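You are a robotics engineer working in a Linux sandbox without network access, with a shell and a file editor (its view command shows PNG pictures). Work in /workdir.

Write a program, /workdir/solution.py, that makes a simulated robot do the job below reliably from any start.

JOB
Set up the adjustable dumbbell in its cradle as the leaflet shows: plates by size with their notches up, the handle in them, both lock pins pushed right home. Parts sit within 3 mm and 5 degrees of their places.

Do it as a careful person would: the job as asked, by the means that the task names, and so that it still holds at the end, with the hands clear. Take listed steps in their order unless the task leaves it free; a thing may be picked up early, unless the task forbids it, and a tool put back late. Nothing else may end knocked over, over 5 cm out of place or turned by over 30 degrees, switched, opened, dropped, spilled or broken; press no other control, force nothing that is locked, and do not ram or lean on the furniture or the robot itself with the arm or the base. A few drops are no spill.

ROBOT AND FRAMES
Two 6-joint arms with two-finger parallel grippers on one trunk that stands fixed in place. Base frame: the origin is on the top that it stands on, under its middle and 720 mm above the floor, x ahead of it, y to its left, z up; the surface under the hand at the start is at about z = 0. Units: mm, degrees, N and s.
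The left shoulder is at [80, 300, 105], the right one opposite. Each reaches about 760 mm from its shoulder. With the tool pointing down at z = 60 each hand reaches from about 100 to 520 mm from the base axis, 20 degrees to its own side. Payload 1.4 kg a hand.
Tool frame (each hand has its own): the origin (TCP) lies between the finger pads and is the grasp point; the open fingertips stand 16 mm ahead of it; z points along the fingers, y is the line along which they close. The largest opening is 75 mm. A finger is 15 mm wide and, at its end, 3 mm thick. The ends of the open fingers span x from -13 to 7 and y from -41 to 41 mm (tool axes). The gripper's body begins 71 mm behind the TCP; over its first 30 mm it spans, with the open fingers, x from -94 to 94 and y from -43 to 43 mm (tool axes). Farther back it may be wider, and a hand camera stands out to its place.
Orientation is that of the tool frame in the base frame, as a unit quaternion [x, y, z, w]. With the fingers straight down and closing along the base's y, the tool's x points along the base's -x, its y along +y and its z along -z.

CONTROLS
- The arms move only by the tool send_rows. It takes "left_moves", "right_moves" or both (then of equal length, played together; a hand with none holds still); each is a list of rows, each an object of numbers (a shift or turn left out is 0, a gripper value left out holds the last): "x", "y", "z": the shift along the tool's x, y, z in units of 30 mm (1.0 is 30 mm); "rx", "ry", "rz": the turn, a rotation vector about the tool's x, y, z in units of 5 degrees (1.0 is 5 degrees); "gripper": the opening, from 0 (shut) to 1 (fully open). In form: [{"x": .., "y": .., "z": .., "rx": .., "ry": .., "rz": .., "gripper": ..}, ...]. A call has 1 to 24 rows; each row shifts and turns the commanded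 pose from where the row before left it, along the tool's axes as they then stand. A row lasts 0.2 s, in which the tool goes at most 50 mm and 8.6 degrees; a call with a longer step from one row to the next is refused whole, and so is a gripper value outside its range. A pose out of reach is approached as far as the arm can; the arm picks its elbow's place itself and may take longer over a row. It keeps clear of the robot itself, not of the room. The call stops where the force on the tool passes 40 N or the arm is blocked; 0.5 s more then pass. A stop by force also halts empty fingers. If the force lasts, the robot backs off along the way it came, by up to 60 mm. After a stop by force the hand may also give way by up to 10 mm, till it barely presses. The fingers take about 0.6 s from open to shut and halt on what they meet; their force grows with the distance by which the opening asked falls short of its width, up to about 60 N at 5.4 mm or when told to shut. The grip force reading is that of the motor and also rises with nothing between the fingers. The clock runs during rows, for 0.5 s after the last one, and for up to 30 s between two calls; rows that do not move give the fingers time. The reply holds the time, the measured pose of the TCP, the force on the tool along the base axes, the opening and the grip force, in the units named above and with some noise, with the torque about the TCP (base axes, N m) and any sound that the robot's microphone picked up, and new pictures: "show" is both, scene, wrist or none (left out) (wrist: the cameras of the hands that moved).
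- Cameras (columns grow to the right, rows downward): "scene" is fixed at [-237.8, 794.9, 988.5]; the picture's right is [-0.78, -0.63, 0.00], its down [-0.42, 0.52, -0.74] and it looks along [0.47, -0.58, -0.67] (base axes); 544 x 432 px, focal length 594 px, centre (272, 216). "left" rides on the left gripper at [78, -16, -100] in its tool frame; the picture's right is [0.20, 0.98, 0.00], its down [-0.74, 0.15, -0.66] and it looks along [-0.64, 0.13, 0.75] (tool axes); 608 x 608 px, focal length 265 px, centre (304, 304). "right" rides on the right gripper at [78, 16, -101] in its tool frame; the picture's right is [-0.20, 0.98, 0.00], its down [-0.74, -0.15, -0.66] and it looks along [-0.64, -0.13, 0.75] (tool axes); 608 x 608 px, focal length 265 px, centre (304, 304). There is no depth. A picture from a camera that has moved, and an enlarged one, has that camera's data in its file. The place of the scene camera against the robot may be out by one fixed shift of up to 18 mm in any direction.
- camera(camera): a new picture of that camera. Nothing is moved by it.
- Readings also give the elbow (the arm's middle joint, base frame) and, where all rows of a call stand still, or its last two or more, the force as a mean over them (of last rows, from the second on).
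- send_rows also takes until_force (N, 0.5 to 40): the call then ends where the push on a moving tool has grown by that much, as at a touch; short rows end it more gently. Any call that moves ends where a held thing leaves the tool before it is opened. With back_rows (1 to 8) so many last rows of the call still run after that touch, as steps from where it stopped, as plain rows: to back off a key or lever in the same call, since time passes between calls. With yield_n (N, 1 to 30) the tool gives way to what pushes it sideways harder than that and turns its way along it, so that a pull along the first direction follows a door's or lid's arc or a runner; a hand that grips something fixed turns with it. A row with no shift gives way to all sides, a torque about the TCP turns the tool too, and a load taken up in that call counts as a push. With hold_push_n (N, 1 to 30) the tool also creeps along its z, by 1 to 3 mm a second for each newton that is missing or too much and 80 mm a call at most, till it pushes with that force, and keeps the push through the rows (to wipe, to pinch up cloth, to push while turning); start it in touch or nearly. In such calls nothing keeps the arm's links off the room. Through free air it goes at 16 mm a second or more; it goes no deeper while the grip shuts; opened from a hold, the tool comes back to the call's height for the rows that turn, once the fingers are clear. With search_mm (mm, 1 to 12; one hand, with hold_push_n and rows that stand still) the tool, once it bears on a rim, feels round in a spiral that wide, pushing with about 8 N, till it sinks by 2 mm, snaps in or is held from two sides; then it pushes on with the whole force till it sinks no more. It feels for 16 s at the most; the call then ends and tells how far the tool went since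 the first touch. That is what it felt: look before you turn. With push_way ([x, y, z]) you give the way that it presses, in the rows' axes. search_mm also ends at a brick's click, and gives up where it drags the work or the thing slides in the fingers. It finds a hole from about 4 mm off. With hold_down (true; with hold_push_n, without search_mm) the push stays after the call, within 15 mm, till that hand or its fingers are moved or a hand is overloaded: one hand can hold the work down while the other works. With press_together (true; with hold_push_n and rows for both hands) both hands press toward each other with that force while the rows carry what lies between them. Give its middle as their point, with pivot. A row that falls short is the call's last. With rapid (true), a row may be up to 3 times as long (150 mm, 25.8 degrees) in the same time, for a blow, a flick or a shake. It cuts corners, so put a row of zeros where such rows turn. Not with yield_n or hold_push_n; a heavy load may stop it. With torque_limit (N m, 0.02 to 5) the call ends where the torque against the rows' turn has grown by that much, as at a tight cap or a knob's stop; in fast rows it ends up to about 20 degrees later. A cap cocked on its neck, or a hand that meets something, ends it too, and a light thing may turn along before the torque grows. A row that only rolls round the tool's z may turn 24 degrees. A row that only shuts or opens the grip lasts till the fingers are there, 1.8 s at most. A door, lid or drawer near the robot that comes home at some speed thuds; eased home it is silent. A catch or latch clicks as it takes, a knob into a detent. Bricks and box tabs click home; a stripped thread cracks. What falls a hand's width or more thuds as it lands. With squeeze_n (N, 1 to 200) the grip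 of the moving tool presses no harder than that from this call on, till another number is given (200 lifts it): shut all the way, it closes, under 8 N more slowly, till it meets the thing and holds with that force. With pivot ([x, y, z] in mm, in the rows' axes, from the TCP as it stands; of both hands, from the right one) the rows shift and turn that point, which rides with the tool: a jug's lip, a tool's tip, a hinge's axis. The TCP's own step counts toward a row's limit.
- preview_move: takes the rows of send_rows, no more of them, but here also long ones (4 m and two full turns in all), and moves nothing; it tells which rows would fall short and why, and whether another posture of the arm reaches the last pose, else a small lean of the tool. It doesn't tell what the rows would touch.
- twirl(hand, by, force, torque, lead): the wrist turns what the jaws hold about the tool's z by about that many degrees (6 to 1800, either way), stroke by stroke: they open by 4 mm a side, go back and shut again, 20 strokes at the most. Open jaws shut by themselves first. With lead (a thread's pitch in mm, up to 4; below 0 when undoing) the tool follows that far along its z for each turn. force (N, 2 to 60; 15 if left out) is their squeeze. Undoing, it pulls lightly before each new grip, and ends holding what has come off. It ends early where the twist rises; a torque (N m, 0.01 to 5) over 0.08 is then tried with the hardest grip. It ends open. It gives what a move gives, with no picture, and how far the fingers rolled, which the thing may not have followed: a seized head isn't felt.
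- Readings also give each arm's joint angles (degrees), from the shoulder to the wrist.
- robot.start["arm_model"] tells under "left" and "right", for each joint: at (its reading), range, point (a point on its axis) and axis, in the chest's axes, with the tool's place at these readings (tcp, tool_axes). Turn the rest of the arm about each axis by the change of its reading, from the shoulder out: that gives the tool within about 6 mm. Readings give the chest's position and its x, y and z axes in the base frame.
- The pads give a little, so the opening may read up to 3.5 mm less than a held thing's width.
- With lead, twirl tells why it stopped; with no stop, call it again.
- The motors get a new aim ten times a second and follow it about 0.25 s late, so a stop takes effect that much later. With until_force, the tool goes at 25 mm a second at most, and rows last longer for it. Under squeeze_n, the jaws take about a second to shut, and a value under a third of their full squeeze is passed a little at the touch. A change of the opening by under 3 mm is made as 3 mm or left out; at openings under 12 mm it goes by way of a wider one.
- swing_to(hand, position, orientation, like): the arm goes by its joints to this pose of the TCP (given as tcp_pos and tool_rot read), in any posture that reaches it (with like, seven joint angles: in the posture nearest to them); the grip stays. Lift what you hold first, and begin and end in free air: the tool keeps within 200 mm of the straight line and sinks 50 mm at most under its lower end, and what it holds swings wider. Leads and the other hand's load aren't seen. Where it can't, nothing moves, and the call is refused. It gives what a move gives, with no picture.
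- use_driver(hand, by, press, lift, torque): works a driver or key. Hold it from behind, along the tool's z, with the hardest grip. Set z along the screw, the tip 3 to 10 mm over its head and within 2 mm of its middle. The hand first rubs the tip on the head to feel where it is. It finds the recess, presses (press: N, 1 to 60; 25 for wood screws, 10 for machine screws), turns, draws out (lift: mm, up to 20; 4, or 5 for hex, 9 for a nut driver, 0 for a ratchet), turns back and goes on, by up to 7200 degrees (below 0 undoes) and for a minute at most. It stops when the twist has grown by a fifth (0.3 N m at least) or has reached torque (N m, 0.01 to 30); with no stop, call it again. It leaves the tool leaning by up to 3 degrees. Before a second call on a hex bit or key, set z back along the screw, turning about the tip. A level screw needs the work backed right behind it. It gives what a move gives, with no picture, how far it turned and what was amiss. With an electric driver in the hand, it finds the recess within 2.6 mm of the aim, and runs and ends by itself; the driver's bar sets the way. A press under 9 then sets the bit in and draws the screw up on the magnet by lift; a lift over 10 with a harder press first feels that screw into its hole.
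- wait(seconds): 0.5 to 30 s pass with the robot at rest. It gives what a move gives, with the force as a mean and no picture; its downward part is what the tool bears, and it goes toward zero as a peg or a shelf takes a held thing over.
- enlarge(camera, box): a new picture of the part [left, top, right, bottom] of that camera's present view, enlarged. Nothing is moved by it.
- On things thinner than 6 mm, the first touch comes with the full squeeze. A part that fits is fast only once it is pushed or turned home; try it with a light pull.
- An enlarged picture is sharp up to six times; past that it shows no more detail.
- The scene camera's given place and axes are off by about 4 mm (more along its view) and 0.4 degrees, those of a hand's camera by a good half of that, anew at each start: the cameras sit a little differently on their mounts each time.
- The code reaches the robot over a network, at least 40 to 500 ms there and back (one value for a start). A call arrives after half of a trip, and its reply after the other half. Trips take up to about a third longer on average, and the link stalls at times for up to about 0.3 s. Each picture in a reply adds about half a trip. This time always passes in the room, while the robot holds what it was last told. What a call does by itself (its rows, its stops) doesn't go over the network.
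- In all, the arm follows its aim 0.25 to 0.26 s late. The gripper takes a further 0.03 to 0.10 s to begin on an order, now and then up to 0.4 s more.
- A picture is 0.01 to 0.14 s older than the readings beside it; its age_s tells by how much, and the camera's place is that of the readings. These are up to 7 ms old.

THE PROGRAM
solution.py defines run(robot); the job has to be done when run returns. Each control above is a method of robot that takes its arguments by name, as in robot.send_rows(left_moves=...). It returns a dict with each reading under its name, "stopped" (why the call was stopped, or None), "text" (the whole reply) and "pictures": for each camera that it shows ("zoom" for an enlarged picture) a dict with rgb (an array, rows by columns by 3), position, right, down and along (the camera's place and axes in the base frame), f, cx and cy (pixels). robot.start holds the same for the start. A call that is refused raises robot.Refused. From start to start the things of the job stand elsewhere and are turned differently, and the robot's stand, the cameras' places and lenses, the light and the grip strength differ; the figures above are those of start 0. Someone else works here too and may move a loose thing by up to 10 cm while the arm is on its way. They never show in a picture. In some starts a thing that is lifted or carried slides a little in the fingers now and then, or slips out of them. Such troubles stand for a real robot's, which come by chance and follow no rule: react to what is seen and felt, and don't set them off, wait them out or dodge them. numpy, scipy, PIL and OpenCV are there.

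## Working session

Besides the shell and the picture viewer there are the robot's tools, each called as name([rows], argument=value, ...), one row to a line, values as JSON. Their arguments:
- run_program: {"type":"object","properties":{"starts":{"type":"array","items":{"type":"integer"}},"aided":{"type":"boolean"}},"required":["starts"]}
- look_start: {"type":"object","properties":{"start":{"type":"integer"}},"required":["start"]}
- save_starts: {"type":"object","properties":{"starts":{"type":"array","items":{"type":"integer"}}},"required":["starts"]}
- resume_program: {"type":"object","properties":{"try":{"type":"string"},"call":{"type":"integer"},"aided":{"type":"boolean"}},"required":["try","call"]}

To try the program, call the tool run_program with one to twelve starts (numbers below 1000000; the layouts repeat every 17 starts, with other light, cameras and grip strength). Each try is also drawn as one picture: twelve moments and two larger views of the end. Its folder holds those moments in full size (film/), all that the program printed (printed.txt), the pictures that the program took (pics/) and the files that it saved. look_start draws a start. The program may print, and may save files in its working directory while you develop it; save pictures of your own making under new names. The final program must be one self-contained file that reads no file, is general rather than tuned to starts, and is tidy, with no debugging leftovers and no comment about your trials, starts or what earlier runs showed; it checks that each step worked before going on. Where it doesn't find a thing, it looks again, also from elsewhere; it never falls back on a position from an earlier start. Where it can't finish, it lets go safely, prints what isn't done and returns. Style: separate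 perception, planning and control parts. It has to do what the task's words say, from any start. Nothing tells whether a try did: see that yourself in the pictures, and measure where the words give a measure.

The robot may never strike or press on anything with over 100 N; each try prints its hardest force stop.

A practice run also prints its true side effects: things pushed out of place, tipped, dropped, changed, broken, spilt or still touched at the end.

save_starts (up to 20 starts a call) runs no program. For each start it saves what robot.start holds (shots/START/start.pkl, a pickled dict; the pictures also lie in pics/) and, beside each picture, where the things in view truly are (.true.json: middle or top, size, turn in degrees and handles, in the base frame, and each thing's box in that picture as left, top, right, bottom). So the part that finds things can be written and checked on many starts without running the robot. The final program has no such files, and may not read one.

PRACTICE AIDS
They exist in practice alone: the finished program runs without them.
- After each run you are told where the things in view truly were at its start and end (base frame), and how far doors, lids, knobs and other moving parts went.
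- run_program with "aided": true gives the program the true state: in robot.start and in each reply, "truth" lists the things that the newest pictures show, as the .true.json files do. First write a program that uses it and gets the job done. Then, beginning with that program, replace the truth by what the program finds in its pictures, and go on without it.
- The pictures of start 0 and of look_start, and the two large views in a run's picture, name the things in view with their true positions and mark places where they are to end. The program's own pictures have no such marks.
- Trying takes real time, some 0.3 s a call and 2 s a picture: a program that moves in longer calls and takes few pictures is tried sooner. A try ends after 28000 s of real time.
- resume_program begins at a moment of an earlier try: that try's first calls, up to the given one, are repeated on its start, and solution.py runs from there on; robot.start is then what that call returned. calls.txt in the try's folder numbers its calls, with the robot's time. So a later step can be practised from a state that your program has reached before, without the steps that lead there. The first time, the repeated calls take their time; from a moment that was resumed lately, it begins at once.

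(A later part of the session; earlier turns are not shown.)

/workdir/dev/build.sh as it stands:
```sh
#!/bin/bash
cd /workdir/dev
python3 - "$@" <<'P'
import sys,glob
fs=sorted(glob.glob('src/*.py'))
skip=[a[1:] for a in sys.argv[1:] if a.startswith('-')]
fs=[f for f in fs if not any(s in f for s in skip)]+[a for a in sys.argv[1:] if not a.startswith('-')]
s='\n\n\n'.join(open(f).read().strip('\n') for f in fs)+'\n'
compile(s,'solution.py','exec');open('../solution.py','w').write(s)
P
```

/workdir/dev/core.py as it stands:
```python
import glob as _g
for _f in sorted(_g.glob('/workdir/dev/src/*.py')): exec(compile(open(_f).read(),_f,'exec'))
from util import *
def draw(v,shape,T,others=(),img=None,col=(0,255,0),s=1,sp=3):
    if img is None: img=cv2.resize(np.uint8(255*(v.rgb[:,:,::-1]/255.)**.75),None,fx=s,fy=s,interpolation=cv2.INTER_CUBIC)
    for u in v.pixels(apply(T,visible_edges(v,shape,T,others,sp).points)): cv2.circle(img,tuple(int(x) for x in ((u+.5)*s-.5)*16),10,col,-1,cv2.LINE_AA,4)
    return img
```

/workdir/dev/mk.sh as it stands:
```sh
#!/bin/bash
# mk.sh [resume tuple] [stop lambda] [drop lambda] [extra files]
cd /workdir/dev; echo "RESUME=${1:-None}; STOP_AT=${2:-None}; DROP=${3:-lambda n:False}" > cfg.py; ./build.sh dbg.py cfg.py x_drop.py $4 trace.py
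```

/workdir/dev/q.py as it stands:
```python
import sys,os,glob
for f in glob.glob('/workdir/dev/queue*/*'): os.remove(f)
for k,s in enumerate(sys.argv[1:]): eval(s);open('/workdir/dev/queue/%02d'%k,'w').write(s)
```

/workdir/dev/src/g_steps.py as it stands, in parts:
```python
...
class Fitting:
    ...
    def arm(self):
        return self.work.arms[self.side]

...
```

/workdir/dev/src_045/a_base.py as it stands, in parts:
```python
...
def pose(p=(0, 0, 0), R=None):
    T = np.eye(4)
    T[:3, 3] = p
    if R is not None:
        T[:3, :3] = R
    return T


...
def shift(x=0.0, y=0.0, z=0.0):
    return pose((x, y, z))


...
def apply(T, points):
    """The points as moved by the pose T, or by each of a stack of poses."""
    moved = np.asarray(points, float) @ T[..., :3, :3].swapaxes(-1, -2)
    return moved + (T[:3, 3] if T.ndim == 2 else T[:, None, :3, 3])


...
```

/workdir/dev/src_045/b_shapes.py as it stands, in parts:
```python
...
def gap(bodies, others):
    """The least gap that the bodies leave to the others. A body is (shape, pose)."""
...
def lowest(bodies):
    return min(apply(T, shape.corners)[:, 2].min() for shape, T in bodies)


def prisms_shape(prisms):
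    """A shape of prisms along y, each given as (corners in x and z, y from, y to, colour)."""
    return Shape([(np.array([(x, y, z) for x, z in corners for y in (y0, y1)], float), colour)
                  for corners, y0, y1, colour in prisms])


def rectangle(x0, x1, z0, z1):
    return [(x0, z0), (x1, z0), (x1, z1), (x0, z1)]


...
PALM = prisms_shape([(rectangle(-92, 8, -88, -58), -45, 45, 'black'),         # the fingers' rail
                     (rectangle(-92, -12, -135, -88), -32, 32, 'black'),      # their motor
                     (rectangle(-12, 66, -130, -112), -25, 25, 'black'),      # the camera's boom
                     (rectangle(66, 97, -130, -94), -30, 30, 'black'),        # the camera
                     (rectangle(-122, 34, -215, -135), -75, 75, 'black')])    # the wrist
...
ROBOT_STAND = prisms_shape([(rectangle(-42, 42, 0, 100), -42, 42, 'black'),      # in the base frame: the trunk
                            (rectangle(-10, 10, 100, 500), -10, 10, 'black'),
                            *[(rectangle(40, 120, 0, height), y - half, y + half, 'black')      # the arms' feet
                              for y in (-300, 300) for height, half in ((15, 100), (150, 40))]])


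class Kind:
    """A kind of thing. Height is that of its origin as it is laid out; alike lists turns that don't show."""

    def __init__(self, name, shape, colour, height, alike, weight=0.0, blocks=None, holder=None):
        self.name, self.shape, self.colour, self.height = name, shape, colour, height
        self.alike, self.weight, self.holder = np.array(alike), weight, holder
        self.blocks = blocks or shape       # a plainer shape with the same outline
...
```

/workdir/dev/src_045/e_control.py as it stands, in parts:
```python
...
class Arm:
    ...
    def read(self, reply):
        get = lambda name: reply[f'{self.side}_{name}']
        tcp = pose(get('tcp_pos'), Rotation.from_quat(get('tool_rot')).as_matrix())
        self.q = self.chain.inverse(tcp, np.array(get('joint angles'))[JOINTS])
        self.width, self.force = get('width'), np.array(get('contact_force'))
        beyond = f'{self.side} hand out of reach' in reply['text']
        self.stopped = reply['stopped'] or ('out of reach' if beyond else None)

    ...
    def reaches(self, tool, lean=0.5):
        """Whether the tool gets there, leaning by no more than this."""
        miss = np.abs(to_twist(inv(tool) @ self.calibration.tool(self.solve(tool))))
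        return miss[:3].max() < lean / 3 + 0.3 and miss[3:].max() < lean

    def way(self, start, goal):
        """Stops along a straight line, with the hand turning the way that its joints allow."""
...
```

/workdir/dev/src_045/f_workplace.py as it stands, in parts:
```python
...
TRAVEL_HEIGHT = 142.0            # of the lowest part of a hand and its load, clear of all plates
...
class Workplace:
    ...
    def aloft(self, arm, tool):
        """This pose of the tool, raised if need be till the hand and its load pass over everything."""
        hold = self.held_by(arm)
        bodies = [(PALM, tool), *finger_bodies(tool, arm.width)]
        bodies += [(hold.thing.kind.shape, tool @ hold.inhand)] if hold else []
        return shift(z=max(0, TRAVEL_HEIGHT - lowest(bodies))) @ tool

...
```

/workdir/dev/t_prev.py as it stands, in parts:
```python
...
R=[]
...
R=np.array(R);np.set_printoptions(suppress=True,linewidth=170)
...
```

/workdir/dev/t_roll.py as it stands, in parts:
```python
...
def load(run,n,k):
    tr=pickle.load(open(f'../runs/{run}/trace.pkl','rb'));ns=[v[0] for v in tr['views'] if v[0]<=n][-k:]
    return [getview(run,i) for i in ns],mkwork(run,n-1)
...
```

```bash
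cd /workdir/dev; cat >> t_prev.py <<'P'
print()
for x1,h,top in((135,65,170),(140,70,190),(140,70,170),(145,75,190),(150,70,200)):
    box=prisms_shape([(rectangle(0,x1,0,top),-300-h,-300+h,'black')])
    g=np.array([gap([(PALM,o[0])],[(box,np.eye(4))]) for o in out])
    ok=(g>0)&(R[:,2]>6)
    print(x1,h,top,'escaped',(ok&(R[:,0]>0)).sum(),'good rejected',(~ok&(R[:,0]==0)).sum(),'of which by stand',((R[:,2]<=6)&(R[:,0]==0)).sum())
    print(R[ok&(R[:,0]>0)].round())
T=pose([276.8,-287.2,98.4],[[-.52,.02,.85],[.04,1,0],[-.85,.04,-.52]])
print(gap([(PALM,T)],[(box,np.eye(4))]),gap([(PALM,T@shift(z=10))],[(box,np.eye(4))]),gap([(PALM,T@shift(z=10))],[(ROBOT_STAND,np.eye(4))]))
P
python3 -W ignore t_prev.py | tail -22
```

```text
 [   1.    1.   -1.   33.   44.  223.    9.  -57.  137.   61.   93.    4.  207. -284.  139.]
 [   1.    1.   15.   33.   72.  251.  -42.  -59.  135.   80.   72.  -35.  139. -334.  123.]
 [   1.    1.  -13.   33.   43.  334.  -56.  -40.  147.   39.   82.    1.  190. -453.   71.]
 [   1.    1.   -9.   33.   39.  277.  -45.  -40.  149.   62.  100.   45.  140. -379.   41.]
 [   1.    1.   -5.   32.   45.  302.  -42.  -53.  139.   66.   48.  -53.  212. -322.  130.]
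 [   1.    1.  -20.   36.   32.  208.  -29.  -76.  144.   77.   64.  114.  201. -252.  155.]
 [   1.    1.   -9.   28.   36.  227.  -14.  -37.  152.   62.   94.   57.  158. -297.   22.]
 [   1.    1.  -10.   26.   37.  301.  -34.  -38.  144.   58.   82.  -27.  175. -374.   60.]
 [   1.    1.   -5.   25.   49.  328.  -42.  -14.  137.   64.   91.   -8.  145. -388.   43.]]
good [ 1.21 21.57 51.29 67.3  86.85]

135 65 170 escaped 1 good rejected 91 of which by stand 42
[[   1.    1.   15.   74.  101.  390.  -80.   -7.  137.   64.   86.   51.  128. -417.   30.]]
140 70 190 escaped 1 good rejected 130 of which by stand 42
[[   1.    1.   15.   74.  101.  390.  -80.   -7.  137.   64.   86.   51.  128. -417.   30.]]
140 70 170 escaped 1 good rejected 97 of which by stand 42
[[   1.    1.   15.   74.  101.  390.  -80.   -7.  137.   64.   86.   51.  128. -417.   30.]]
145 75 190 escaped 1 good rejected 144 of which by stand 42
[[   1.    1.   15.   74.  101.  390.  -80.   -7.  137.   64.   86.   51.  128. -417.   30.]]
150 70 200 escaped 1 good rejected 160 of which by stand 42
[[   1.    1.   15.   74.  101.  390.  -80.   -7.  137.   64.   86.   51.  128. -417.   30.]]
-34.73999999999998 -35.541 1.5640000000000214
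```

```bash
cd /workdir/dev; cat dbg.py | head -60; cat > /tmp/t.py <<'P'
import sys;sys.path.insert(0,'/workdir/dev')
from show import *
calls,st=pickle.load(open('../runs/045_start543/calls.pkl','rb'))
print(type(calls), list(calls)[:3] if isinstance(calls,dict) else type(calls[0]))
P
python3 -W ignore /tmp/t.py
```

```text
import pickle,time as _time
np.set_printoptions(precision=2,suppress=True,linewidth=220)
LOG=open('log.txt','w')
def log(*a): print(*a,file=LOG,flush=True)
_N=[0]
def snap(view,bodies,tag='',s=1):
    img=cv2.resize(np.uint8(255*(view.rgb[:,:,::-1]/255.)**.7),None,fx=s,fy=s,interpolation=cv2.INTER_CUBIC)
    for k,(sh,T) in enumerate(bodies):
        col=[(0,255,0),(0,255,255),(255,0,255)][min(k,2)]
        for u in view.pixels(apply(T,visible_edges(view,sh,T,bodies[:k]+bodies[k+1:],4).points)): cv2.circle(img,tuple(int(x) for x in ((u+.5)*s-.5)*16),9,col,-1,cv2.LINE_AA,4)
    _N[0]+=1;cv2.putText(img,tag,(4,600*s),0,.5,(0,255,255));cv2.imwrite('s%03d.jpg'%_N[0],img,[1,92])
def tw(T): return to_twist(T)
def truths(reply,name):
    t=reply.get('truth') or []
    if isinstance(t,dict): t=t.get('things',[])
    return [x for x in t if name in x['name']]
class Rec:
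    """records calls"""
    def __init__(s,robot):
        s.r=robot;s.start=robot.start;s.Refused=robot.Refused;s.calls=[];s.last=robot.start;s.truth=robot.start.get('truth');s.n=0
    def __getattr__(s,name):
        f=getattr(s.r,name)
        def g(**k):
            o=f(**k);s.n+=1;s.last=o
            if o.get('pictures'): s.truth=o.get('truth')
            s.calls.append((s.n,name,k,{a:b for a,b in o.items() if a not in('pictures','text')},s.note));return o
        return g
    note=None
    def save(s): pickle.dump((s.calls,{a:b for a,b in s.start.items() if a!='pictures'}),open('calls.pkl','wb'))
    def near(s,name,p):
        t=truths({'truth':s.truth},name)
        if not t: return None
        t=min(t,key=lambda t:np.linalg.norm(np.subtract(t['centre'],p)));return t
def full_start(robot):
    st=dict(robot.start);st['pictures']=dict(st.get('pictures') or {})
    for h in('left','right'):
        if h not in st['pictures']: st['pictures'][h]=robot.camera(camera=h)['pictures'][h]
    robot.start=st
<class 'list'> <class 'tuple'>
```

```bash
cd /workdir/dev; cat > /tmp/t.py <<'P'
import sys;sys.path.insert(0,'/workdir/dev')
from show import *
calls,st=pickle.load(open('../runs/045_start543/calls.pkl','rb'))
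for n,name,k,o,_ in calls:
    if n in(141,142,144,146):
        T=pose(o['right_tcp_pos'],Rotation.from_quat(o['right_tool_rot']).as_matrix())
        print(n,T[:3,3],T[:3,2].round(2),T[:3,0].round(2),[apply(T,c)[:,1].min().round() for c,_ in PALM.pieces],o['right_elbow'],o['right_joint angles'])
# widest reach of the PALM in all logged runs, relative to the cradle
import glob
for f in sorted(glob.glob('../runs/04[0-5]*/calls.pkl')):
    calls,st=pickle.load(open(f,'rb'));m=0;M=0
    for n,name,k,o,_ in calls:
        if 'right_tcp_pos' in o:
            T=pose(o['right_tcp_pos'],Rotation.from_quat(o['right_tool_rot']).as_matrix());m=min(m,apply(T,PALM.corners)[:,1].min())
    s=int(f.split('start')[1].split('/')[0]); 
    tr=[t for t in (st.get('truth') or []) if 'cradle' in t['name']] if not isinstance(st.get('truth'),dict) else []
    print(f.split('/')[2],s%17,round(m),[t['centre'][1] for t in tr],end=' | ')
P
python3 -W ignore /tmp/t.py
```

```text
141 [ 261.8 -443.9  160.6] [ 0.55  0.2  -0.81] [0.74 0.33 0.58] [np.float64(-533.0), np.float64(-531.0), np.float64(-497.0), np.float64(-476.0), np.float64(-597.0)] [42.8, -257.0, 360.8] [-68.0, -14.5, 0.0, 122.1, 71.1, 54.2, 89.3]
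142 [ 264.  -443.4  161.5] [ 0.53  0.22 -0.82] [0.62 0.56 0.55] [np.float64(-550.0), np.float64(-550.0), np.float64(-498.0), np.float64(-458.0), np.float64(-618.0)] [48.1, -273.1, 363.9] [-66.4, -10.9, 0.0, 118.3, 71.8, 55.3, 74.8]
144 [ 258.7 -429.4  163.2] [ 0.48  0.27 -0.84] [0.51 0.69 0.51] [np.float64(-547.0), np.float64(-551.0), np.float64(-489.0), np.float64(-439.0), np.float64(-621.0)] [50.1, -278.9, 365.0] [-64.8, -9.4, 0.0, 115.9, 75.9, 56.7, 64.6]
146 [ 257.3 -423.4  163.1] [ 0.45  0.28 -0.85] [0.4  0.78 0.48] [np.float64(-545.0), np.float64(-551.0), np.float64(-483.0), np.float64(-425.0), np.float64(-621.0)] [52.0, -282.9, 365.9] [-63.1, -8.4, 0.0, 114.4, 77.1, 57.8, 57.2]
040_start509 16 -410 [] | 041_start509 16 -410 [] | 042_start408 0 -602 [] | 043_start521 11 -681 [] | 043_start522 12 -504 [] | 043_start523 13 -492 [] | 043_start524 14 -598 [] | 044_start525 15 -437 [] | 044_start526 16 -498 [] | 044_start527 0 -597 [] | 044_start528 1 -588 [] | 045_start541 14 -597 [] | 045_start543 16 -621 [] | 045_start544 0 -495 [] | 045_start545 1 -604 [] | 
```

```bash
cd /workdir/dev; python3 - <<'P'
def sub(f,a,b):
    s=open(f).read(); assert s.count(a)==1,(f,a,s.count(a)); open(f,'w').write(s.replace(a,b))
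sub('src/b_shapes.py','''for height, half in ((15, 100), (150, 40))]])
''','''for height, half in ((15, 100), (150, 40))]])
SHOULDER_ROOM = prisms_shape([(rectangle(0, 135, 0, 170), -65, 65, 'black')])    # the robot keeps its hand out of it
BENCH_END = 570.0                                                                # beyond it there may be a wall


def overhang(tool):
    """How far the hand stands out past an end of the bench."""
    return max(0.0, np.abs(apply(tool, PALM.corners)[:, 1]).max() - BENCH_END)
''')
sub('src/e_control.py','''        """Whether the tool gets there, leaning by no more than this."""
        miss =''','''        """Whether the tool gets there, leaning by no more than this."""
        shoulder = SHOULDER_ROOM, self.calibration.base @ shift(y=self.chain.points[0, 1])
        if overhang(tool) or gap([(PALM, tool)], [shoulder]) < 0:
            return False
        miss =''')
sub('src/f_workplace.py','''raised if need be till the hand and its load pass over everything."""''','''raised and drawn in till the hand and its load pass clear of everything."""''')
sub('src/f_workplace.py','''        return shift(z=max(0, TRAVEL_HEIGHT - lowest(bodies))) @ tool''','''        return shift(0, -arm.sign * overhang(tool), max(0, TRAVEL_HEIGHT - lowest(bodies))) @ tool''')
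P
awk 'length>120' src/*.py; python3 q.py; ./mk.sh "('045_start543',108)"
```

```text
(no output)
```

resume_program(try="045_start543", call=108, aided=true)

```text
start 543: the program ran to its end; ended at 972 s after 376 calls; force stops 0; side effects: none; picture: runs/049_start543/film.png
truly, at the start (base frame, mm): large weight plate middle [455.0, 312.0, 57.0], turned -90.0 degrees; large weight plate middle [455.0, 198.0, 57.0], turned -90.0 degrees; medium weight plate middle [455.0, 350.0, 51.0], turned -90.0 degrees; medium weight plate middle [455.0, 236.0, 51.0], turned -90.0 degrees; small weight plate middle [455.0, 160.0, 45.0], turned -90.0 degrees; small weight plate middle [455.0, 274.0, 45.0], turned -90.0 degrees; lock pin middle [230.0, 268.0, 12.0], turned -1.0 degrees; large weight plate middle [455.0, -390.0, 57.0], turned -90.0 degrees; large weight plate middle [455.0, -276.0, 57.0], turned -90.0 degrees; medium weight plate middle [455.0, -238.0, 51.0], turned -90.0 degrees; medium weight plate middle [455.0, -352.0, 51.0], turned -90.0 degrees; small weight plate middle [455.0, -200.0, 45.0], turned -90.0 degrees; small weight plate middle [455.0, -314.0, 45.0], turned -90.0 degrees; lock pin middle [230.0, -308.0, 12.0], turned -179.0 degrees; dumbbell handle middle [229.0, -9.0, 40.0], turned -94.0 degrees; steel handle weight middle [230.0, 495.0, 50.0], turned -90.0 degrees
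truly, at the end (base frame, mm): large weight plate middle [350.0, 64.0, 62.0], turned -90.0 degrees; large weight plate middle [351.0, 77.0, 62.0], turned -90.0 degrees; medium weight plate middle [351.0, 92.0, 62.0], turned -90.0 degrees; medium weight plate middle [350.0, 105.0, 62.0], turned -90.0 degrees; small weight plate middle [350.0, 132.0, 62.0], turned -90.0 degrees; small weight plate middle [350.0, 119.0, 62.0], turned -90.0 degrees; large weight plate middle [350.0, -104.0, 62.0], turned -90.0 degrees; large weight plate middle [350.0, -117.0, 62.0], turned -90.0 degrees; medium weight plate middle [350.0, -145.0, 62.0], turned -90.0 degrees; medium weight plate middle [350.0, -131.0, 62.0], turned -90.0 degrees; small weight plate middle [350.0, -172.0, 62.0], turned -90.0 degrees; small weight plate middle [350.0, -159.0, 62.0], turned 90.0 degrees; lock pin middle [350.0, -140.0, 35.0], turned 180.0 degrees; dumbbell handle middle [350.0, -20.0, 62.0], turned -90.0 degrees; dumbbell leaflet middle [629.0, -20.0, 133.0], turned -90.0 degrees; steel handle weight middle [230.0, 495.0, 50.0], turned -90.0 degrees
The dumbbell is set up.
```

```bash
cd /workdir/dev; python3 q.py; ./mk.sh
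```

```text
(no output)
```

run_program(starts=[601,602,603,604,605,606,607,608,609,610,611,612], aided=true)

```text
start 601: the program ran to its end; ended at 1083 s after 491 calls; force stops 0; side effects: none; picture: runs/050_start601/film.png
truly, at the start (base frame, mm): large weight plate middle [455.0, 312.0, 57.0], turned -90.0 degrees; large weight plate middle [455.0, 198.0, 57.0], turned -90.0 degrees; medium weight plate middle [455.0, 350.0, 51.0], turned -90.0 degrees; medium weight plate middle [455.0, 236.0, 51.0], turned -90.0 degrees; small weight plate middle [455.0, 160.0, 45.0], turned -90.0 degrees; small weight plate middle [455.0, 274.0, 45.0], turned -90.0 degrees; lock pin middle [230.0, 268.0, 12.0], turned -1.0 degrees; large weight plate middle [455.0, -390.0, 57.0], turned -90.0 degrees; large weight plate middle [455.0, -276.0, 57.0], turned -90.0 degrees; medium weight plate middle [455.0, -238.0, 51.0], turned -90.0 degrees; medium weight plate middle [455.0, -352.0, 51.0], turned -90.0 degrees; small weight plate middle [455.0, -200.0, 45.0], turned -90.0 degrees; small weight plate middle [455.0, -314.0, 45.0], turned -90.0 degrees; lock pin middle [230.0, -308.0, 12.0], turned -179.0 degrees; dumbbell handle middle [224.0, -39.0, 40.0], turned 78.0 degrees; white rope cord middle [417.0, 565.0, 3.0]
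truly, at the end (base frame, mm): large weight plate middle [350.0, 64.0, 62.0], turned -90.0 degrees; large weight plate middle [350.0, 77.0, 62.0], turned -90.0 degrees; medium weight plate middle [350.0, 91.0, 62.0], turned -90.0 degrees; medium weight plate middle [350.0, 105.0, 62.0], turned -90.0 degrees; small weight plate middle [350.0, 132.0, 62.0], turned -90.0 degrees; small weight plate middle [350.0, 119.0, 62.0], turned -90.0 degrees; lock pin middle [349.0, 100.0, 35.0], turned 180.0 degrees; large weight plate middle [350.0, -118.0, 62.0], turned -90.0 degrees; large weight plate middle [351.0, -104.0, 62.0], turned -90.0 degrees; medium weight plate middle [350.0, -145.0, 62.0], turned -90.0 degrees; medium weight plate middle [350.0, -131.0, 62.0], turned 90.0 degrees; small weight plate middle [350.0, -172.0, 62.0], turned -90.0 degrees; small weight plate middle [350.0, -159.0, 62.0], turned -90.0 degrees; lock pin middle [351.0, -140.0, 35.0], turned 180.0 degrees; dumbbell handle middle [350.0, -20.0, 62.0], turned 90.0 degrees; dumbbell leaflet middle [630.0, -24.0, 133.0], turned -89.0 degrees
Trouble: the blue plate slipped out of the fingers.
Trouble: the blue plate slipped out of the fingers.
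The dumbbell is set up.

start 602: the program ran to its end; ended at 764 s after 443 calls; force stops 0; side effects: none; picture: runs/050_start602/film.png
truly, at the start (base frame, mm): large weight plate middle [455.0, 312.0, 57.0], turned -90.0 degrees; large weight plate middle [455.0, 198.0, 57.0], turned -90.0 degrees; medium weight plate middle [455.0, 350.0, 51.0], turned -90.0 degrees; medium weight plate middle [455.0, 236.0, 51.0], turned -90.0 degrees; small weight plate middle [455.0, 160.0, 45.0], turned -90.0 degrees; small weight plate middle [455.0, 274.0, 45.0], turned -90.0 degrees; lock pin middle [230.0, 268.0, 12.0], turned -1.0 degrees; large weight plate middle [455.0, -390.0, 57.0], turned -90.0 degrees; large weight plate middle [455.0, -276.0, 57.0], turned -90.0 degrees; medium weight plate middle [455.0, -238.0, 51.0], turned -90.0 degrees; medium weight plate middle [455.0, -352.0, 51.0], turned -90.0 degrees; small weight plate middle [455.0, -200.0, 45.0], turned -90.0 degrees; small weight plate middle [455.0, -314.0, 45.0], turned -90.0 degrees; lock pin middle [230.0, -308.0, 12.0], turned -179.0 degrees; dumbbell handle middle [215.0, -26.0, 40.0], turned -92.0 degrees; steel handle weight middle [230.0, 495.0, 50.0], turned -90.0 degrees
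truly, at the end (base frame, mm): large weight plate middle [350.0, 64.0, 62.0], turned -90.0 degrees; large weight plate middle [351.0, 77.0, 62.0], turned -90.0 degrees; medium weight plate middle [351.0, 91.0, 62.0], turned -90.0 degrees; medium weight plate middle [350.0, 105.0, 62.0], turned -90.0 degrees; small weight plate middle [350.0, 132.0, 62.0], turned -90.0 degrees; small weight plate middle [350.0, 119.0, 62.0], turned -90.0 degrees; lock pin middle [350.0, 100.0, 35.0], turned 0.0 degrees; large weight plate middle [349.0, -104.0, 62.0], turned -90.0 degrees; large weight plate middle [350.0, -117.0, 62.0], turned -90.0 degrees; medium weight plate middle [350.0, -145.0, 62.0], turned -90.0 degrees; medium weight plate middle [350.0, -131.0, 62.0], turned -90.0 degrees; small weight plate middle [349.0, -172.0, 62.0], turned -90.0 degrees; small weight plate middle [350.0, -159.0, 62.0], turned -90.0 degrees; lock pin middle [349.0, -140.0, 35.0], turned 0.0 degrees; dumbbell handle middle [350.0, -20.0, 62.0], turned -90.0 degrees; dumbbell leaflet middle [629.0, 3.0, 133.0], turned -91.0 degrees
The dumbbell is set up.

start 603: the program ran to its end; ended at 712 s after 419 calls; force stops 0; side effects: none; picture: runs/050_start603/film.png
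truly, at the start (base frame, mm): large weight plate middle [455.0, 312.0, 57.0], turned -90.0 degrees; large weight plate middle [455.0, 198.0, 57.0], turned -90.0 degrees; medium weight plate middle [455.0, 350.0, 51.0], turned -90.0 degrees; medium weight plate middle [455.0, 236.0, 51.0], turned -90.0 degrees; small weight plate middle [455.0, 160.0, 45.0], turned -90.0 degrees; small weight plate middle [455.0, 274.0, 45.0], turned -90.0 degrees; lock pin middle [230.0, 268.0, 12.0], turned -1.0 degrees; large weight plate middle [455.0, -390.0, 57.0], turned -90.0 degrees; large weight plate middle [455.0, -276.0, 57.0], turned -90.0 degrees; medium weight plate middle [455.0, -238.0, 51.0], turned -90.0 degrees; medium weight plate middle [455.0, -352.0, 51.0], turned -90.0 degrees; small weight plate middle [455.0, -200.0, 45.0], turned -90.0 degrees; small weight plate middle [455.0, -314.0, 45.0], turned -90.0 degrees; lock pin middle [230.0, -308.0, 12.0], turned -179.0 degrees; dumbbell handle middle [217.0, 23.0, 40.0], turned -79.0 degrees; steel handle weight middle [230.0, 495.0, 50.0], turned -90.0 degrees
truly, at the end (base frame, mm): large weight plate middle [350.0, 64.0, 62.0], turned -90.0 degrees; large weight plate middle [350.0, 77.0, 62.0], turned -90.0 degrees; medium weight plate middle [350.0, 91.0, 62.0], turned -90.0 degrees; medium weight plate middle [350.0, 105.0, 62.0], turned -90.0 degrees; small weight plate middle [350.0, 132.0, 62.0], turned -90.0 degrees; small weight plate middle [350.0, 119.0, 62.0], turned -90.0 degrees; lock pin middle [351.0, 100.0, 35.0], turned 0.0 degrees; large weight plate middle [350.0, -104.0, 62.0], turned -90.0 degrees; large weight plate middle [350.0, -118.0, 62.0], turned -90.0 degrees; medium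 weight plate middle [349.0, -145.0, 62.0], turned -90.0 degrees; medium weight plate middle [350.0, -131.0, 62.0], turned -90.0 degrees; small weight plate middle [350.0, -172.0, 62.0], turned -90.0 degrees; small weight plate middle [350.0, -159.0, 62.0], turned -90.0 degrees; lock pin middle [350.0, -140.0, 35.0], turned 180.0 degrees; dumbbell handle middle [350.0, -20.0, 62.0], turned -90.0 degrees; dumbbell leaflet middle [621.0, -37.0, 133.0], turned -92.0 degrees
The dumbbell is set up.

start 604: the program ran to its end; ended at 1370 s after 721 calls; force stops 0; side effects: none; picture: runs/050_start604/film.png
truly, at the start (base frame, mm): large weight plate middle [455.0, 312.0, 57.0], turned -90.0 degrees; large weight plate middle [455.0, 198.0, 57.0], turned -90.0 degrees; medium weight plate middle [455.0, 350.0, 51.0], turned -90.0 degrees; medium weight plate middle [455.0, 236.0, 51.0], turned -90.0 degrees; small weight plate middle [455.0, 160.0, 45.0], turned -90.0 degrees; small weight plate middle [455.0, 274.0, 45.0], turned -90.0 degrees; lock pin middle [230.0, 268.0, 12.0], turned -1.0 degrees; large weight plate middle [455.0, -390.0, 57.0], turned -90.0 degrees; large weight plate middle [455.0, -276.0, 57.0], turned -90.0 degrees; medium weight plate middle [455.0, -238.0, 51.0], turned -90.0 degrees; medium weight plate middle [455.0, -352.0, 51.0], turned -90.0 degrees; small weight plate middle [455.0, -200.0, 45.0], turned -90.0 degrees; small weight plate middle [455.0, -314.0, 45.0], turned -90.0 degrees; lock pin middle [230.0, -308.0, 12.0], turned -179.0 degrees; dumbbell handle middle [210.0, 0.0, 40.0], turned -111.0 degrees; steel handle weight middle [230.0, 495.0, 50.0], turned -90.0 degrees
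truly, at the end (base frame, mm): large weight plate middle [455.0, 312.0, 57.0], turned -90.0 degrees; large weight plate middle [455.0, 198.0, 57.0], turned -90.0 degrees; medium weight plate middle [350.0, 92.0, 62.0], turned -90.0 degrees; medium weight plate middle [350.0, 105.0, 62.0], turned -90.0 degrees; small weight plate middle [350.0, 133.0, 62.0], turned -90.0 degrees; small weight plate middle [350.0, 119.0, 62.0], turned -90.0 degrees; lock pin middle [230.0, 268.0, 12.0], turned -1.0 degrees; large weight plate middle [455.0, -390.0, 57.0], turned -90.0 degrees; large weight plate middle [455.0, -276.0, 57.0], turned -90.0 degrees; medium weight plate middle [350.0, -145.0, 62.0], turned -90.0 degrees; medium weight plate middle [329.0, -350.0, 5.0], turned -163.0 degrees; small weight plate middle [350.0, -173.0, 62.0], turned -90.0 degrees; small weight plate middle [350.0, -159.0, 62.0], turned -90.0 degrees; lock pin middle [230.0, -308.0, 12.0], turned -179.0 degrees; dumbbell handle middle [190.0, 9.0, 40.0], turned -121.0 degrees; steel handle weight middle [230.0, 495.0, 50.0], turned -90.0 degrees
Trouble: the red plate slipped out of the fingers.
Trouble: the blue plate slipped out of the fingers.
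Trouble: the blue plate slipped out of the fingers.
Trouble: the blue plate slipped out of the fingers.
Trouble: the blue plate slipped out of the fingers.
Trouble: the blue plate is not where it was.
Trouble: the blue plate is not where it was.
Trouble: the blue plate was missed by the grip.
Trouble: the blue plate is not where it was.
Trouble: the blue plate still lies wrong.
Trouble: the blue plate slipped out of the fingers.
Trouble: the blue plate slipped out of the fingers.
Trouble: the blue plate still lies wrong.
Not done: seat a blue plate in slot 3 of the right end; seat a black plate in slot 2 of the left end; seat a black plate in slot 1 of the left end; seat a black plate in slot 2 of the right end; seat a black plate in slot 1 of the right end; lay the handle in the plates; push the left lock pin home; push the right lock pin home.

start 605: the program ran to its end; ended at 869 s after 443 calls; force stops 0; side effects: none; picture: runs/050_start605/film.png
truly, at the start (base frame, mm): large weight plate middle [455.0, 312.0, 57.0], turned -90.0 degrees; large weight plate middle [455.0, 198.0, 57.0], turned -90.0 degrees; medium weight plate middle [455.0, 350.0, 51.0], turned -90.0 degrees; medium weight plate middle [455.0, 236.0, 51.0], turned -90.0 degrees; small weight plate middle [455.0, 160.0, 45.0], turned -90.0 degrees; small weight plate middle [455.0, 274.0, 45.0], turned -90.0 degrees; lock pin middle [230.0, 268.0, 12.0], turned -1.0 degrees; large weight plate middle [455.0, -390.0, 57.0], turned -90.0 degrees; large weight plate middle [455.0, -276.0, 57.0], turned -90.0 degrees; medium weight plate middle [455.0, -238.0, 51.0], turned -90.0 degrees; medium weight plate middle [455.0, -352.0, 51.0], turned -90.0 degrees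; small weight plate middle [455.0, -200.0, 45.0], turned -90.0 degrees; small weight plate middle [455.0, -314.0, 45.0], turned -90.0 degrees; lock pin middle [230.0, -308.0, 12.0], turned -179.0 degrees; dumbbell handle middle [196.0, -13.0, 40.0], turned 105.0 degrees; steel handle weight middle [230.0, 495.0, 50.0], turned -90.0 degrees
truly, at the end (base frame, mm): large weight plate middle [349.0, 64.0, 62.0], turned -90.0 degrees; large weight plate middle [350.0, 77.0, 62.0], turned -90.0 degrees; medium weight plate middle [350.0, 91.0, 62.0], turned -90.0 degrees; medium weight plate middle [350.0, 105.0, 62.0], turned -90.0 degrees; small weight plate middle [350.0, 132.0, 62.0], turned -90.0 degrees; small weight plate middle [350.0, 119.0, 62.0], turned -90.0 degrees; lock pin middle [351.0, 100.0, 35.0], turned 0.0 degrees; large weight plate middle [349.0, -104.0, 62.0], turned -90.0 degrees; large weight plate middle [351.0, -117.0, 62.0], turned -90.0 degrees; medium weight plate middle [351.0, -145.0, 62.0], turned -90.0 degrees; medium weight plate middle [349.0, -131.0, 62.0], turned -90.0 degrees; small weight plate middle [349.0, -172.0, 62.0], turned -90.0 degrees; small weight plate middle [351.0, -159.0, 62.0], turned -90.0 degrees; lock pin middle [350.0, -140.0, 35.0], turned 180.0 degrees; dumbbell handle middle [350.0, -20.0, 62.0], turned 90.0 degrees; dumbbell leaflet middle [622.0, -37.0, 133.0], turned -88.0 degrees
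Trouble: the black plate slipped out of the fingers.
The dumbbell is set up.

start 606: the program ran to its end; ended at 942 s after 498 calls; force stops 0; side effects: none; picture: runs/050_start606/film.png
truly, at the start (base frame, mm): large weight plate middle [455.0, 212.0, 57.0], turned -90.0 degrees; large weight plate middle [455.0, 98.0, 57.0], turned -90.0 degrees; medium weight plate middle [455.0, 250.0, 51.0], turned -90.0 degrees; medium weight plate middle [455.0, 136.0, 51.0], turned -90.0 degrees; small weight plate middle [455.0, 60.0, 45.0], turned -90.0 degrees; small weight plate middle [455.0, 174.0, 45.0], turned -90.0 degrees; lock pin middle [230.0, 168.0, 12.0], turned -1.0 degrees; large weight plate middle [455.0, -490.0, 57.0], turned -90.0 degrees; large weight plate middle [455.0, -376.0, 57.0], turned -90.0 degrees; medium weight plate middle [455.0, -338.0, 51.0], turned -90.0 degrees; medium weight plate middle [455.0, -452.0, 51.0], turned -90.0 degrees; small weight plate middle [455.0, -300.0, 45.0], turned -90.0 degrees; small weight plate middle [455.0, -414.0, 45.0], turned -90.0 degrees; lock pin middle [230.0, -408.0, 12.0], turned -179.0 degrees; dumbbell handle middle [140.0, -50.0, 40.0], turned 96.0 degrees; white rope cord middle [417.0, 465.0, 3.0]
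truly, at the end (base frame, mm): large weight plate middle [350.0, -36.0, 62.0], turned -90.0 degrees; large weight plate middle [351.0, -23.0, 62.0], turned -90.0 degrees; medium weight plate middle [350.0, -9.0, 62.0], turned -90.0 degrees; medium weight plate middle [350.0, 5.0, 62.0], turned -90.0 degrees; small weight plate middle [351.0, 32.0, 62.0], turned -90.0 degrees; small weight plate middle [350.0, 19.0, 62.0], turned 90.0 degrees; large weight plate middle [350.0, -204.0, 62.0], turned -90.0 degrees; large weight plate middle [349.0, -217.0, 62.0], turned -90.0 degrees; medium weight plate middle [350.0, -245.0, 62.0], turned -90.0 degrees; medium weight plate middle [350.0, -231.0, 62.0], turned -90.0 degrees; small weight plate middle [349.0, -272.0, 62.0], turned -90.0 degrees; small weight plate middle [350.0, -259.0, 62.0], turned -90.0 degrees; lock pin middle [349.0, -240.0, 35.0], turned 0.0 degrees; dumbbell handle middle [350.0, -120.0, 62.0], turned 90.0 degrees; dumbbell leaflet middle [626.0, -136.0, 133.0], turned -88.0 degrees; steel handle weight middle [230.0, 395.0, 50.0], turned -90.0 degrees
Trouble: the red plate slipped out of the fingers.
Trouble: the blue plate slipped out of the fingers.
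The dumbbell is set up.

start 607: the program ran to its end; ended at 935 s after 471 calls; force stops 0; side effects: none; picture: runs/050_start607/film.png
truly, at the start (base frame, mm): large weight plate middle [455.0, 312.0, 57.0], turned -90.0 degrees; large weight plate middle [455.0, 198.0, 57.0], turned -90.0 degrees; medium weight plate middle [455.0, 350.0, 51.0], turned -90.0 degrees; medium weight plate middle [455.0, 236.0, 51.0], turned -90.0 degrees; small weight plate middle [455.0, 160.0, 45.0], turned -90.0 degrees; small weight plate middle [455.0, 274.0, 45.0], turned -90.0 degrees; lock pin middle [230.0, 268.0, 12.0], turned -1.0 degrees; large weight plate middle [455.0, -390.0, 57.0], turned -90.0 degrees; large weight plate middle [455.0, -276.0, 57.0], turned -90.0 degrees; medium weight plate middle [455.0, -238.0, 51.0], turned -90.0 degrees; medium weight plate middle [455.0, -352.0, 51.0], turned -90.0 degrees; small weight plate middle [455.0, -200.0, 45.0], turned -90.0 degrees; small weight plate middle [455.0, -314.0, 45.0], turned -90.0 degrees; lock pin middle [230.0, -308.0, 12.0], turned -179.0 degrees; dumbbell handle middle [163.0, -16.0, 40.0], turned -95.0 degrees; steel handle weight middle [230.0, 495.0, 50.0], turned -90.0 degrees
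truly, at the end (base frame, mm): large weight plate middle [350.0, 64.0, 62.0], turned -90.0 degrees; large weight plate middle [351.0, 77.0, 62.0], turned -90.0 degrees; medium weight plate middle [350.0, 91.0, 62.0], turned -90.0 degrees; medium weight plate middle [350.0, 105.0, 62.0], turned -90.0 degrees; small weight plate middle [351.0, 132.0, 62.0], turned -90.0 degrees; small weight plate middle [350.0, 119.0, 62.0], turned -90.0 degrees; lock pin middle [351.0, 100.0, 35.0], turned 0.0 degrees; large weight plate middle [350.0, -104.0, 62.0], turned -90.0 degrees; large weight plate middle [350.0, -117.0, 62.0], turned -90.0 degrees; medium weight plate middle [350.0, -145.0, 62.0], turned -90.0 degrees; medium weight plate middle [350.0, -131.0, 62.0], turned -90.0 degrees; small weight plate middle [350.0, -172.0, 62.0], turned -90.0 degrees; small weight plate middle [350.0, -159.0, 62.0], turned -90.0 degrees; lock pin middle [350.0, -140.0, 35.0], turned 180.0 degrees; dumbbell handle middle [350.0, -20.0, 62.0], turned -90.0 degrees; dumbbell leaflet middle [629.0, -20.0, 133.0], turned -90.0 degrees
Trouble: the black plate slipped out of the fingers.
The dumbbell is set up.

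start 608: the program ran to its end; ended at 834 s after 465 calls; force stops 0; side effects: none; picture: runs/050_start608/film.png
truly, at the start (base frame, mm): large weight plate middle [455.0, 312.0, 57.0], turned -90.0 degrees; large weight plate middle [455.0, 198.0, 57.0], turned -90.0 degrees; medium weight plate middle [455.0, 350.0, 51.0], turned -90.0 degrees; medium weight plate middle [455.0, 236.0, 51.0], turned -90.0 degrees; small weight plate middle [455.0, 160.0, 45.0], turned -90.0 degrees; small weight plate middle [455.0, 274.0, 45.0], turned -90.0 degrees; lock pin middle [230.0, 268.0, 12.0], turned -1.0 degrees; large weight plate middle [455.0, -390.0, 57.0], turned -90.0 degrees; large weight plate middle [455.0, -276.0, 57.0], turned -90.0 degrees; medium weight plate middle [455.0, -238.0, 51.0], turned -90.0 degrees; medium weight plate middle [455.0, -352.0, 51.0], turned -90.0 degrees; small weight plate middle [455.0, -200.0, 45.0], turned -90.0 degrees; small weight plate middle [455.0, -314.0, 45.0], turned -90.0 degrees; lock pin middle [230.0, -308.0, 12.0], turned -179.0 degrees; dumbbell handle middle [182.0, -30.0, 40.0], turned -107.0 degrees; steel handle weight middle [230.0, 495.0, 50.0], turned -90.0 degrees
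truly, at the end (base frame, mm): large weight plate middle [350.0, 64.0, 62.0], turned -90.0 degrees; large weight plate middle [350.0, 78.0, 62.0], turned -90.0 degrees; medium weight plate middle [350.0, 91.0, 62.0], turned -90.0 degrees; medium weight plate middle [350.0, 105.0, 62.0], turned -90.0 degrees; small weight plate middle [350.0, 132.0, 62.0], turned -90.0 degrees; small weight plate middle [350.0, 119.0, 62.0], turned -90.0 degrees; lock pin middle [351.0, 100.0, 35.0], turned 0.0 degrees; large weight plate middle [351.0, -104.0, 62.0], turned -90.0 degrees; large weight plate middle [350.0, -117.0, 62.0], turned -90.0 degrees; medium weight plate middle [350.0, -145.0, 62.0], turned -90.0 degrees; medium weight plate middle [350.0, -131.0, 62.0], turned -90.0 degrees; small weight plate middle [350.0, -172.0, 62.0], turned -90.0 degrees; small weight plate middle [350.0, -159.0, 62.0], turned -90.0 degrees; lock pin middle [350.0, -140.0, 35.0], turned 0.0 degrees; dumbbell handle middle [350.0, -20.0, 62.0], turned -90.0 degrees; dumbbell leaflet middle [629.0, -20.0, 133.0], turned -90.0 degrees
The dumbbell is set up.

start 609: the program ran to its end; ended at 955 s after 428 calls; force stops 0; side effects: none; picture: runs/050_start609/film.png
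truly, at the start (base frame, mm): large weight plate middle [455.0, 312.0, 57.0], turned -90.0 degrees; large weight plate middle [455.0, 198.0, 57.0], turned -90.0 degrees; medium weight plate middle [455.0, 350.0, 51.0], turned -90.0 degrees; medium weight plate middle [455.0, 236.0, 51.0], turned -90.0 degrees; small weight plate middle [455.0, 160.0, 45.0], turned -90.0 degrees; small weight plate middle [455.0, 274.0, 45.0], turned -90.0 degrees; lock pin middle [230.0, 268.0, 12.0], turned -1.0 degrees; large weight plate middle [455.0, -390.0, 57.0], turned -90.0 degrees; large weight plate middle [455.0, -276.0, 57.0], turned -90.0 degrees; medium weight plate middle [455.0, -238.0, 51.0], turned -90.0 degrees; medium weight plate middle [455.0, -352.0, 51.0], turned -90.0 degrees; small weight plate middle [455.0, -200.0, 45.0], turned -90.0 degrees; small weight plate middle [455.0, -314.0, 45.0], turned -90.0 degrees; lock pin middle [230.0, -308.0, 12.0], turned -179.0 degrees; dumbbell handle middle [138.0, -9.0, 40.0], turned 96.0 degrees; steel handle weight middle [230.0, 495.0, 50.0], turned -90.0 degrees
truly, at the end (base frame, mm): large weight plate middle [351.0, 64.0, 62.0], turned -90.0 degrees; large weight plate middle [350.0, 78.0, 62.0], turned -90.0 degrees; medium weight plate middle [351.0, 91.0, 62.0], turned -90.0 degrees; medium weight plate middle [350.0, 105.0, 62.0], turned -90.0 degrees; small weight plate middle [350.0, 132.0, 62.0], turned -90.0 degrees; small weight plate middle [351.0, 119.0, 62.0], turned -90.0 degrees; large weight plate middle [350.0, -104.0, 62.0], turned -90.0 degrees; large weight plate middle [350.0, -117.0, 62.0], turned -90.0 degrees; medium weight plate middle [350.0, -145.0, 62.0], turned -90.0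 degrees; medium weight plate middle [349.0, -131.0, 62.0], turned -90.0 degrees; small weight plate middle [350.0, -172.0, 62.0], turned -90.0 degrees; small weight plate middle [350.0, -159.0, 62.0], turned -90.0 degrees; lock pin middle [349.0, -140.0, 35.0], turned 0.0 degrees; dumbbell handle middle [350.0, -20.0, 62.0], turned 90.0 degrees; dumbbell leaflet middle [627.0, 4.0, 133.0], turned -90.0 degrees; steel handle weight middle [230.0, 495.0, 50.0], turned -90.0 degrees
The dumbbell is set up.

start 610: the program ran to its end; ended at 866 s after 442 calls; force stops 0; side effects: none; picture: runs/050_start610/film.png
truly, at the start (base frame, mm): large weight plate middle [455.0, 312.0, 57.0], turned -90.0 degrees; large weight plate middle [455.0, 198.0, 57.0], turned -90.0 degrees; medium weight plate middle [455.0, 350.0, 51.0], turned -90.0 degrees; medium weight plate middle [455.0, 236.0, 51.0], turned -90.0 degrees; small weight plate middle [455.0, 160.0, 45.0], turned -90.0 degrees; small weight plate middle [455.0, 274.0, 45.0], turned -90.0 degrees; lock pin middle [230.0, 268.0, 12.0], turned -1.0 degrees; large weight plate middle [455.0, -390.0, 57.0], turned -90.0 degrees; large weight plate middle [455.0, -276.0, 57.0], turned -90.0 degrees; medium weight plate middle [455.0, -238.0, 51.0], turned -90.0 degrees; medium weight plate middle [455.0, -352.0, 51.0], turned -90.0 degrees; small weight plate middle [455.0, -200.0, 45.0], turned -90.0 degrees; small weight plate middle [455.0, -314.0, 45.0], turned -90.0 degrees; lock pin middle [230.0, -308.0, 12.0], turned -179.0 degrees; dumbbell handle middle [148.0, -12.0, 40.0], turned -82.0 degrees; steel handle weight middle [230.0, 495.0, 50.0], turned -90.0 degrees
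truly, at the end (base frame, mm): large weight plate middle [350.0, 64.0, 62.0], turned -90.0 degrees; large weight plate middle [349.0, 77.0, 62.0], turned -90.0 degrees; medium weight plate middle [350.0, 91.0, 62.0], turned -90.0 degrees; medium weight plate middle [351.0, 105.0, 62.0], turned -90.0 degrees; small weight plate middle [349.0, 132.0, 62.0], turned -90.0 degrees; small weight plate middle [350.0, 119.0, 62.0], turned -90.0 degrees; lock pin middle [350.0, 100.0, 35.0], turned 0.0 degrees; large weight plate middle [350.0, -104.0, 62.0], turned -90.0 degrees; large weight plate middle [350.0, -118.0, 62.0], turned -90.0 degrees; medium weight plate middle [350.0, -145.0, 62.0], turned -90.0 degrees; medium weight plate middle [350.0, -131.0, 62.0], turned -90.0 degrees; small weight plate middle [350.0, -172.0, 62.0], turned -90.0 degrees; small weight plate middle [350.0, -159.0, 62.0], turned -90.0 degrees; lock pin middle [350.0, -140.0, 35.0], turned 180.0 degrees; dumbbell handle middle [350.0, -20.0, 62.0], turned -90.0 degrees; dumbbell leaflet middle [628.0, 32.0, 133.0], turned -90.0 degrees
The dumbbell is set up.

start 611: the program ran to its end; ended at 1555 s after 725 calls; force stops 0; side effects: none; picture: runs/050_start611/film.png
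truly, at the start (base frame, mm): large weight plate middle [455.0, 312.0, 57.0], turned -90.0 degrees; large weight plate middle [455.0, 198.0, 57.0], turned -90.0 degrees; medium weight plate middle [455.0, 350.0, 51.0], turned -90.0 degrees; medium weight plate middle [455.0, 236.0, 51.0], turned -90.0 degrees; small weight plate middle [455.0, 160.0, 45.0], turned -90.0 degrees; small weight plate middle [455.0, 274.0, 45.0], turned -90.0 degrees; lock pin middle [230.0, 268.0, 12.0], turned -1.0 degrees; large weight plate middle [455.0, -390.0, 57.0], turned -90.0 degrees; large weight plate middle [455.0, -276.0, 57.0], turned -90.0 degrees; medium weight plate middle [455.0, -238.0, 51.0], turned -90.0 degrees; medium weight plate middle [455.0, -352.0, 51.0], turned -90.0 degrees; small weight plate middle [455.0, -200.0, 45.0], turned -90.0 degrees; small weight plate middle [455.0, -314.0, 45.0], turned -90.0 degrees; lock pin middle [230.0, -308.0, 12.0], turned -179.0 degrees; dumbbell handle middle [229.0, -9.0, 40.0], turned -94.0 degrees; steel handle weight middle [230.0, 495.0, 50.0], turned -90.0 degrees
truly, at the end (base frame, mm): large weight plate middle [350.0, 64.0, 62.0], turned -90.0 degrees; large weight plate middle [350.0, 77.0, 62.0], turned -90.0 degrees; medium weight plate middle [350.0, 91.0, 62.0], turned -90.0 degrees; medium weight plate middle [350.0, 105.0, 62.0], turned -90.0 degrees; small weight plate middle [350.0, 133.0, 62.0], turned -90.0 degrees; small weight plate middle [350.0, 119.0, 62.0], turned -90.0 degrees; lock pin middle [350.0, 114.0, 36.0], turned 4.0 degrees; large weight plate middle [350.0, -104.0, 62.0], turned -90.0 degrees; large weight plate middle [351.0, -117.0, 62.0], turned -90.0 degrees; medium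 weight plate middle [350.0, -145.0, 62.0], turned -90.0 degrees; medium weight plate middle [351.0, -131.0, 62.0], turned -90.0 degrees; small weight plate middle [350.0, -173.0, 62.0], turned -90.0 degrees; small weight plate middle [350.0, -159.0, 62.0], turned -90.0 degrees; lock pin middle [230.0, -308.0, 12.0], turned -179.0 degrees; dumbbell handle middle [350.0, -20.0, 62.0], turned -90.0 degrees; dumbbell leaflet middle [629.0, -20.0, 133.0], turned -90.0 degrees
Trouble: the handle slipped out of the fingers.
Trouble: the lock pin does not sit right.
Trouble: the lock pin does not sit right.
Trouble: the lock pin does not sit right.
Trouble: the lock pin does not sit right.
Trouble: the lock pin does not sit right.
Trouble: the lock pin does not show at its place.
Trouble: the lock pin does not sit right.
Trouble: the lock pin does not sit right.
Trouble: the lock pin does not sit right.
Trouble: the lock pin does not show at its place.
Trouble: the lock pin does not sit right.
Trouble: the lock pin does not show at its place.
Not done: push the left lock pin home; push the right lock pin home.

start 612: the program ran to its end; ended at 930 s after 486 calls; force stops 0; side effects: none; picture: runs/050_start612/film.png
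truly, at the start (base frame, mm): large weight plate middle [455.0, 312.0, 57.0], turned -90.0 degrees; large weight plate middle [455.0, 198.0, 57.0], turned -90.0 degrees; medium weight plate middle [455.0, 350.0, 51.0], turned -90.0 degrees; medium weight plate middle [455.0, 236.0, 51.0], turned -90.0 degrees; small weight plate middle [455.0, 160.0, 45.0], turned -90.0 degrees; small weight plate middle [455.0, 274.0, 45.0], turned -90.0 degrees; lock pin middle [230.0, 268.0, 12.0], turned -1.0 degrees; large weight plate middle [455.0, -390.0, 57.0], turned -90.0 degrees; large weight plate middle [455.0, -276.0, 57.0], turned -90.0 degrees; medium weight plate middle [455.0, -238.0, 51.0], turned -90.0 degrees; medium weight plate middle [455.0, -352.0, 51.0], turned -90.0 degrees; small weight plate middle [455.0, -200.0, 45.0], turned -90.0 degrees; small weight plate middle [455.0, -314.0, 45.0], turned -90.0 degrees; lock pin middle [230.0, -308.0, 12.0], turned -179.0 degrees; dumbbell handle middle [182.0, -49.0, 40.0], turned -88.0 degrees; steel handle weight middle [230.0, 495.0, 50.0], turned -90.0 degrees
truly, at the end (base frame, mm): large weight plate middle [350.0, 64.0, 62.0], turned -90.0 degrees; large weight plate middle [350.0, 77.0, 62.0], turned -90.0 degrees; medium weight plate middle [350.0, 91.0, 62.0], turned -90.0 degrees; medium weight plate middle [350.0, 105.0, 62.0], turned -90.0 degrees; small weight plate middle [350.0, 132.0, 62.0], turned -90.0 degrees; small weight plate middle [350.0, 119.0, 62.0], turned -90.0 degrees; lock pin middle [350.0, 100.0, 35.0], turned 0.0 degrees; large weight plate middle [350.0, -104.0, 62.0], turned -90.0 degrees; large weight plate middle [350.0, -117.0, 62.0], turned -90.0 degrees;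 medium weight plate middle [350.0, -145.0, 62.0], turned -90.0 degrees; medium weight plate middle [350.0, -131.0, 62.0], turned -90.0 degrees; small weight plate middle [350.0, -172.0, 62.0], turned -90.0 degrees; small weight plate middle [350.0, -159.0, 62.0], turned -90.0 degrees; lock pin middle [349.0, -140.0, 35.0], turned 0.0 degrees; dumbbell handle middle [350.0, -20.0, 62.0], turned -90.0 degrees; dumbbell leaflet middle [629.0, -20.0, 133.0], turned -90.0 degrees
Trouble: the blue plate slipped out of the fingers.
Trouble: the blue plate slipped out of the fingers.
The dumbbell is set up.
```

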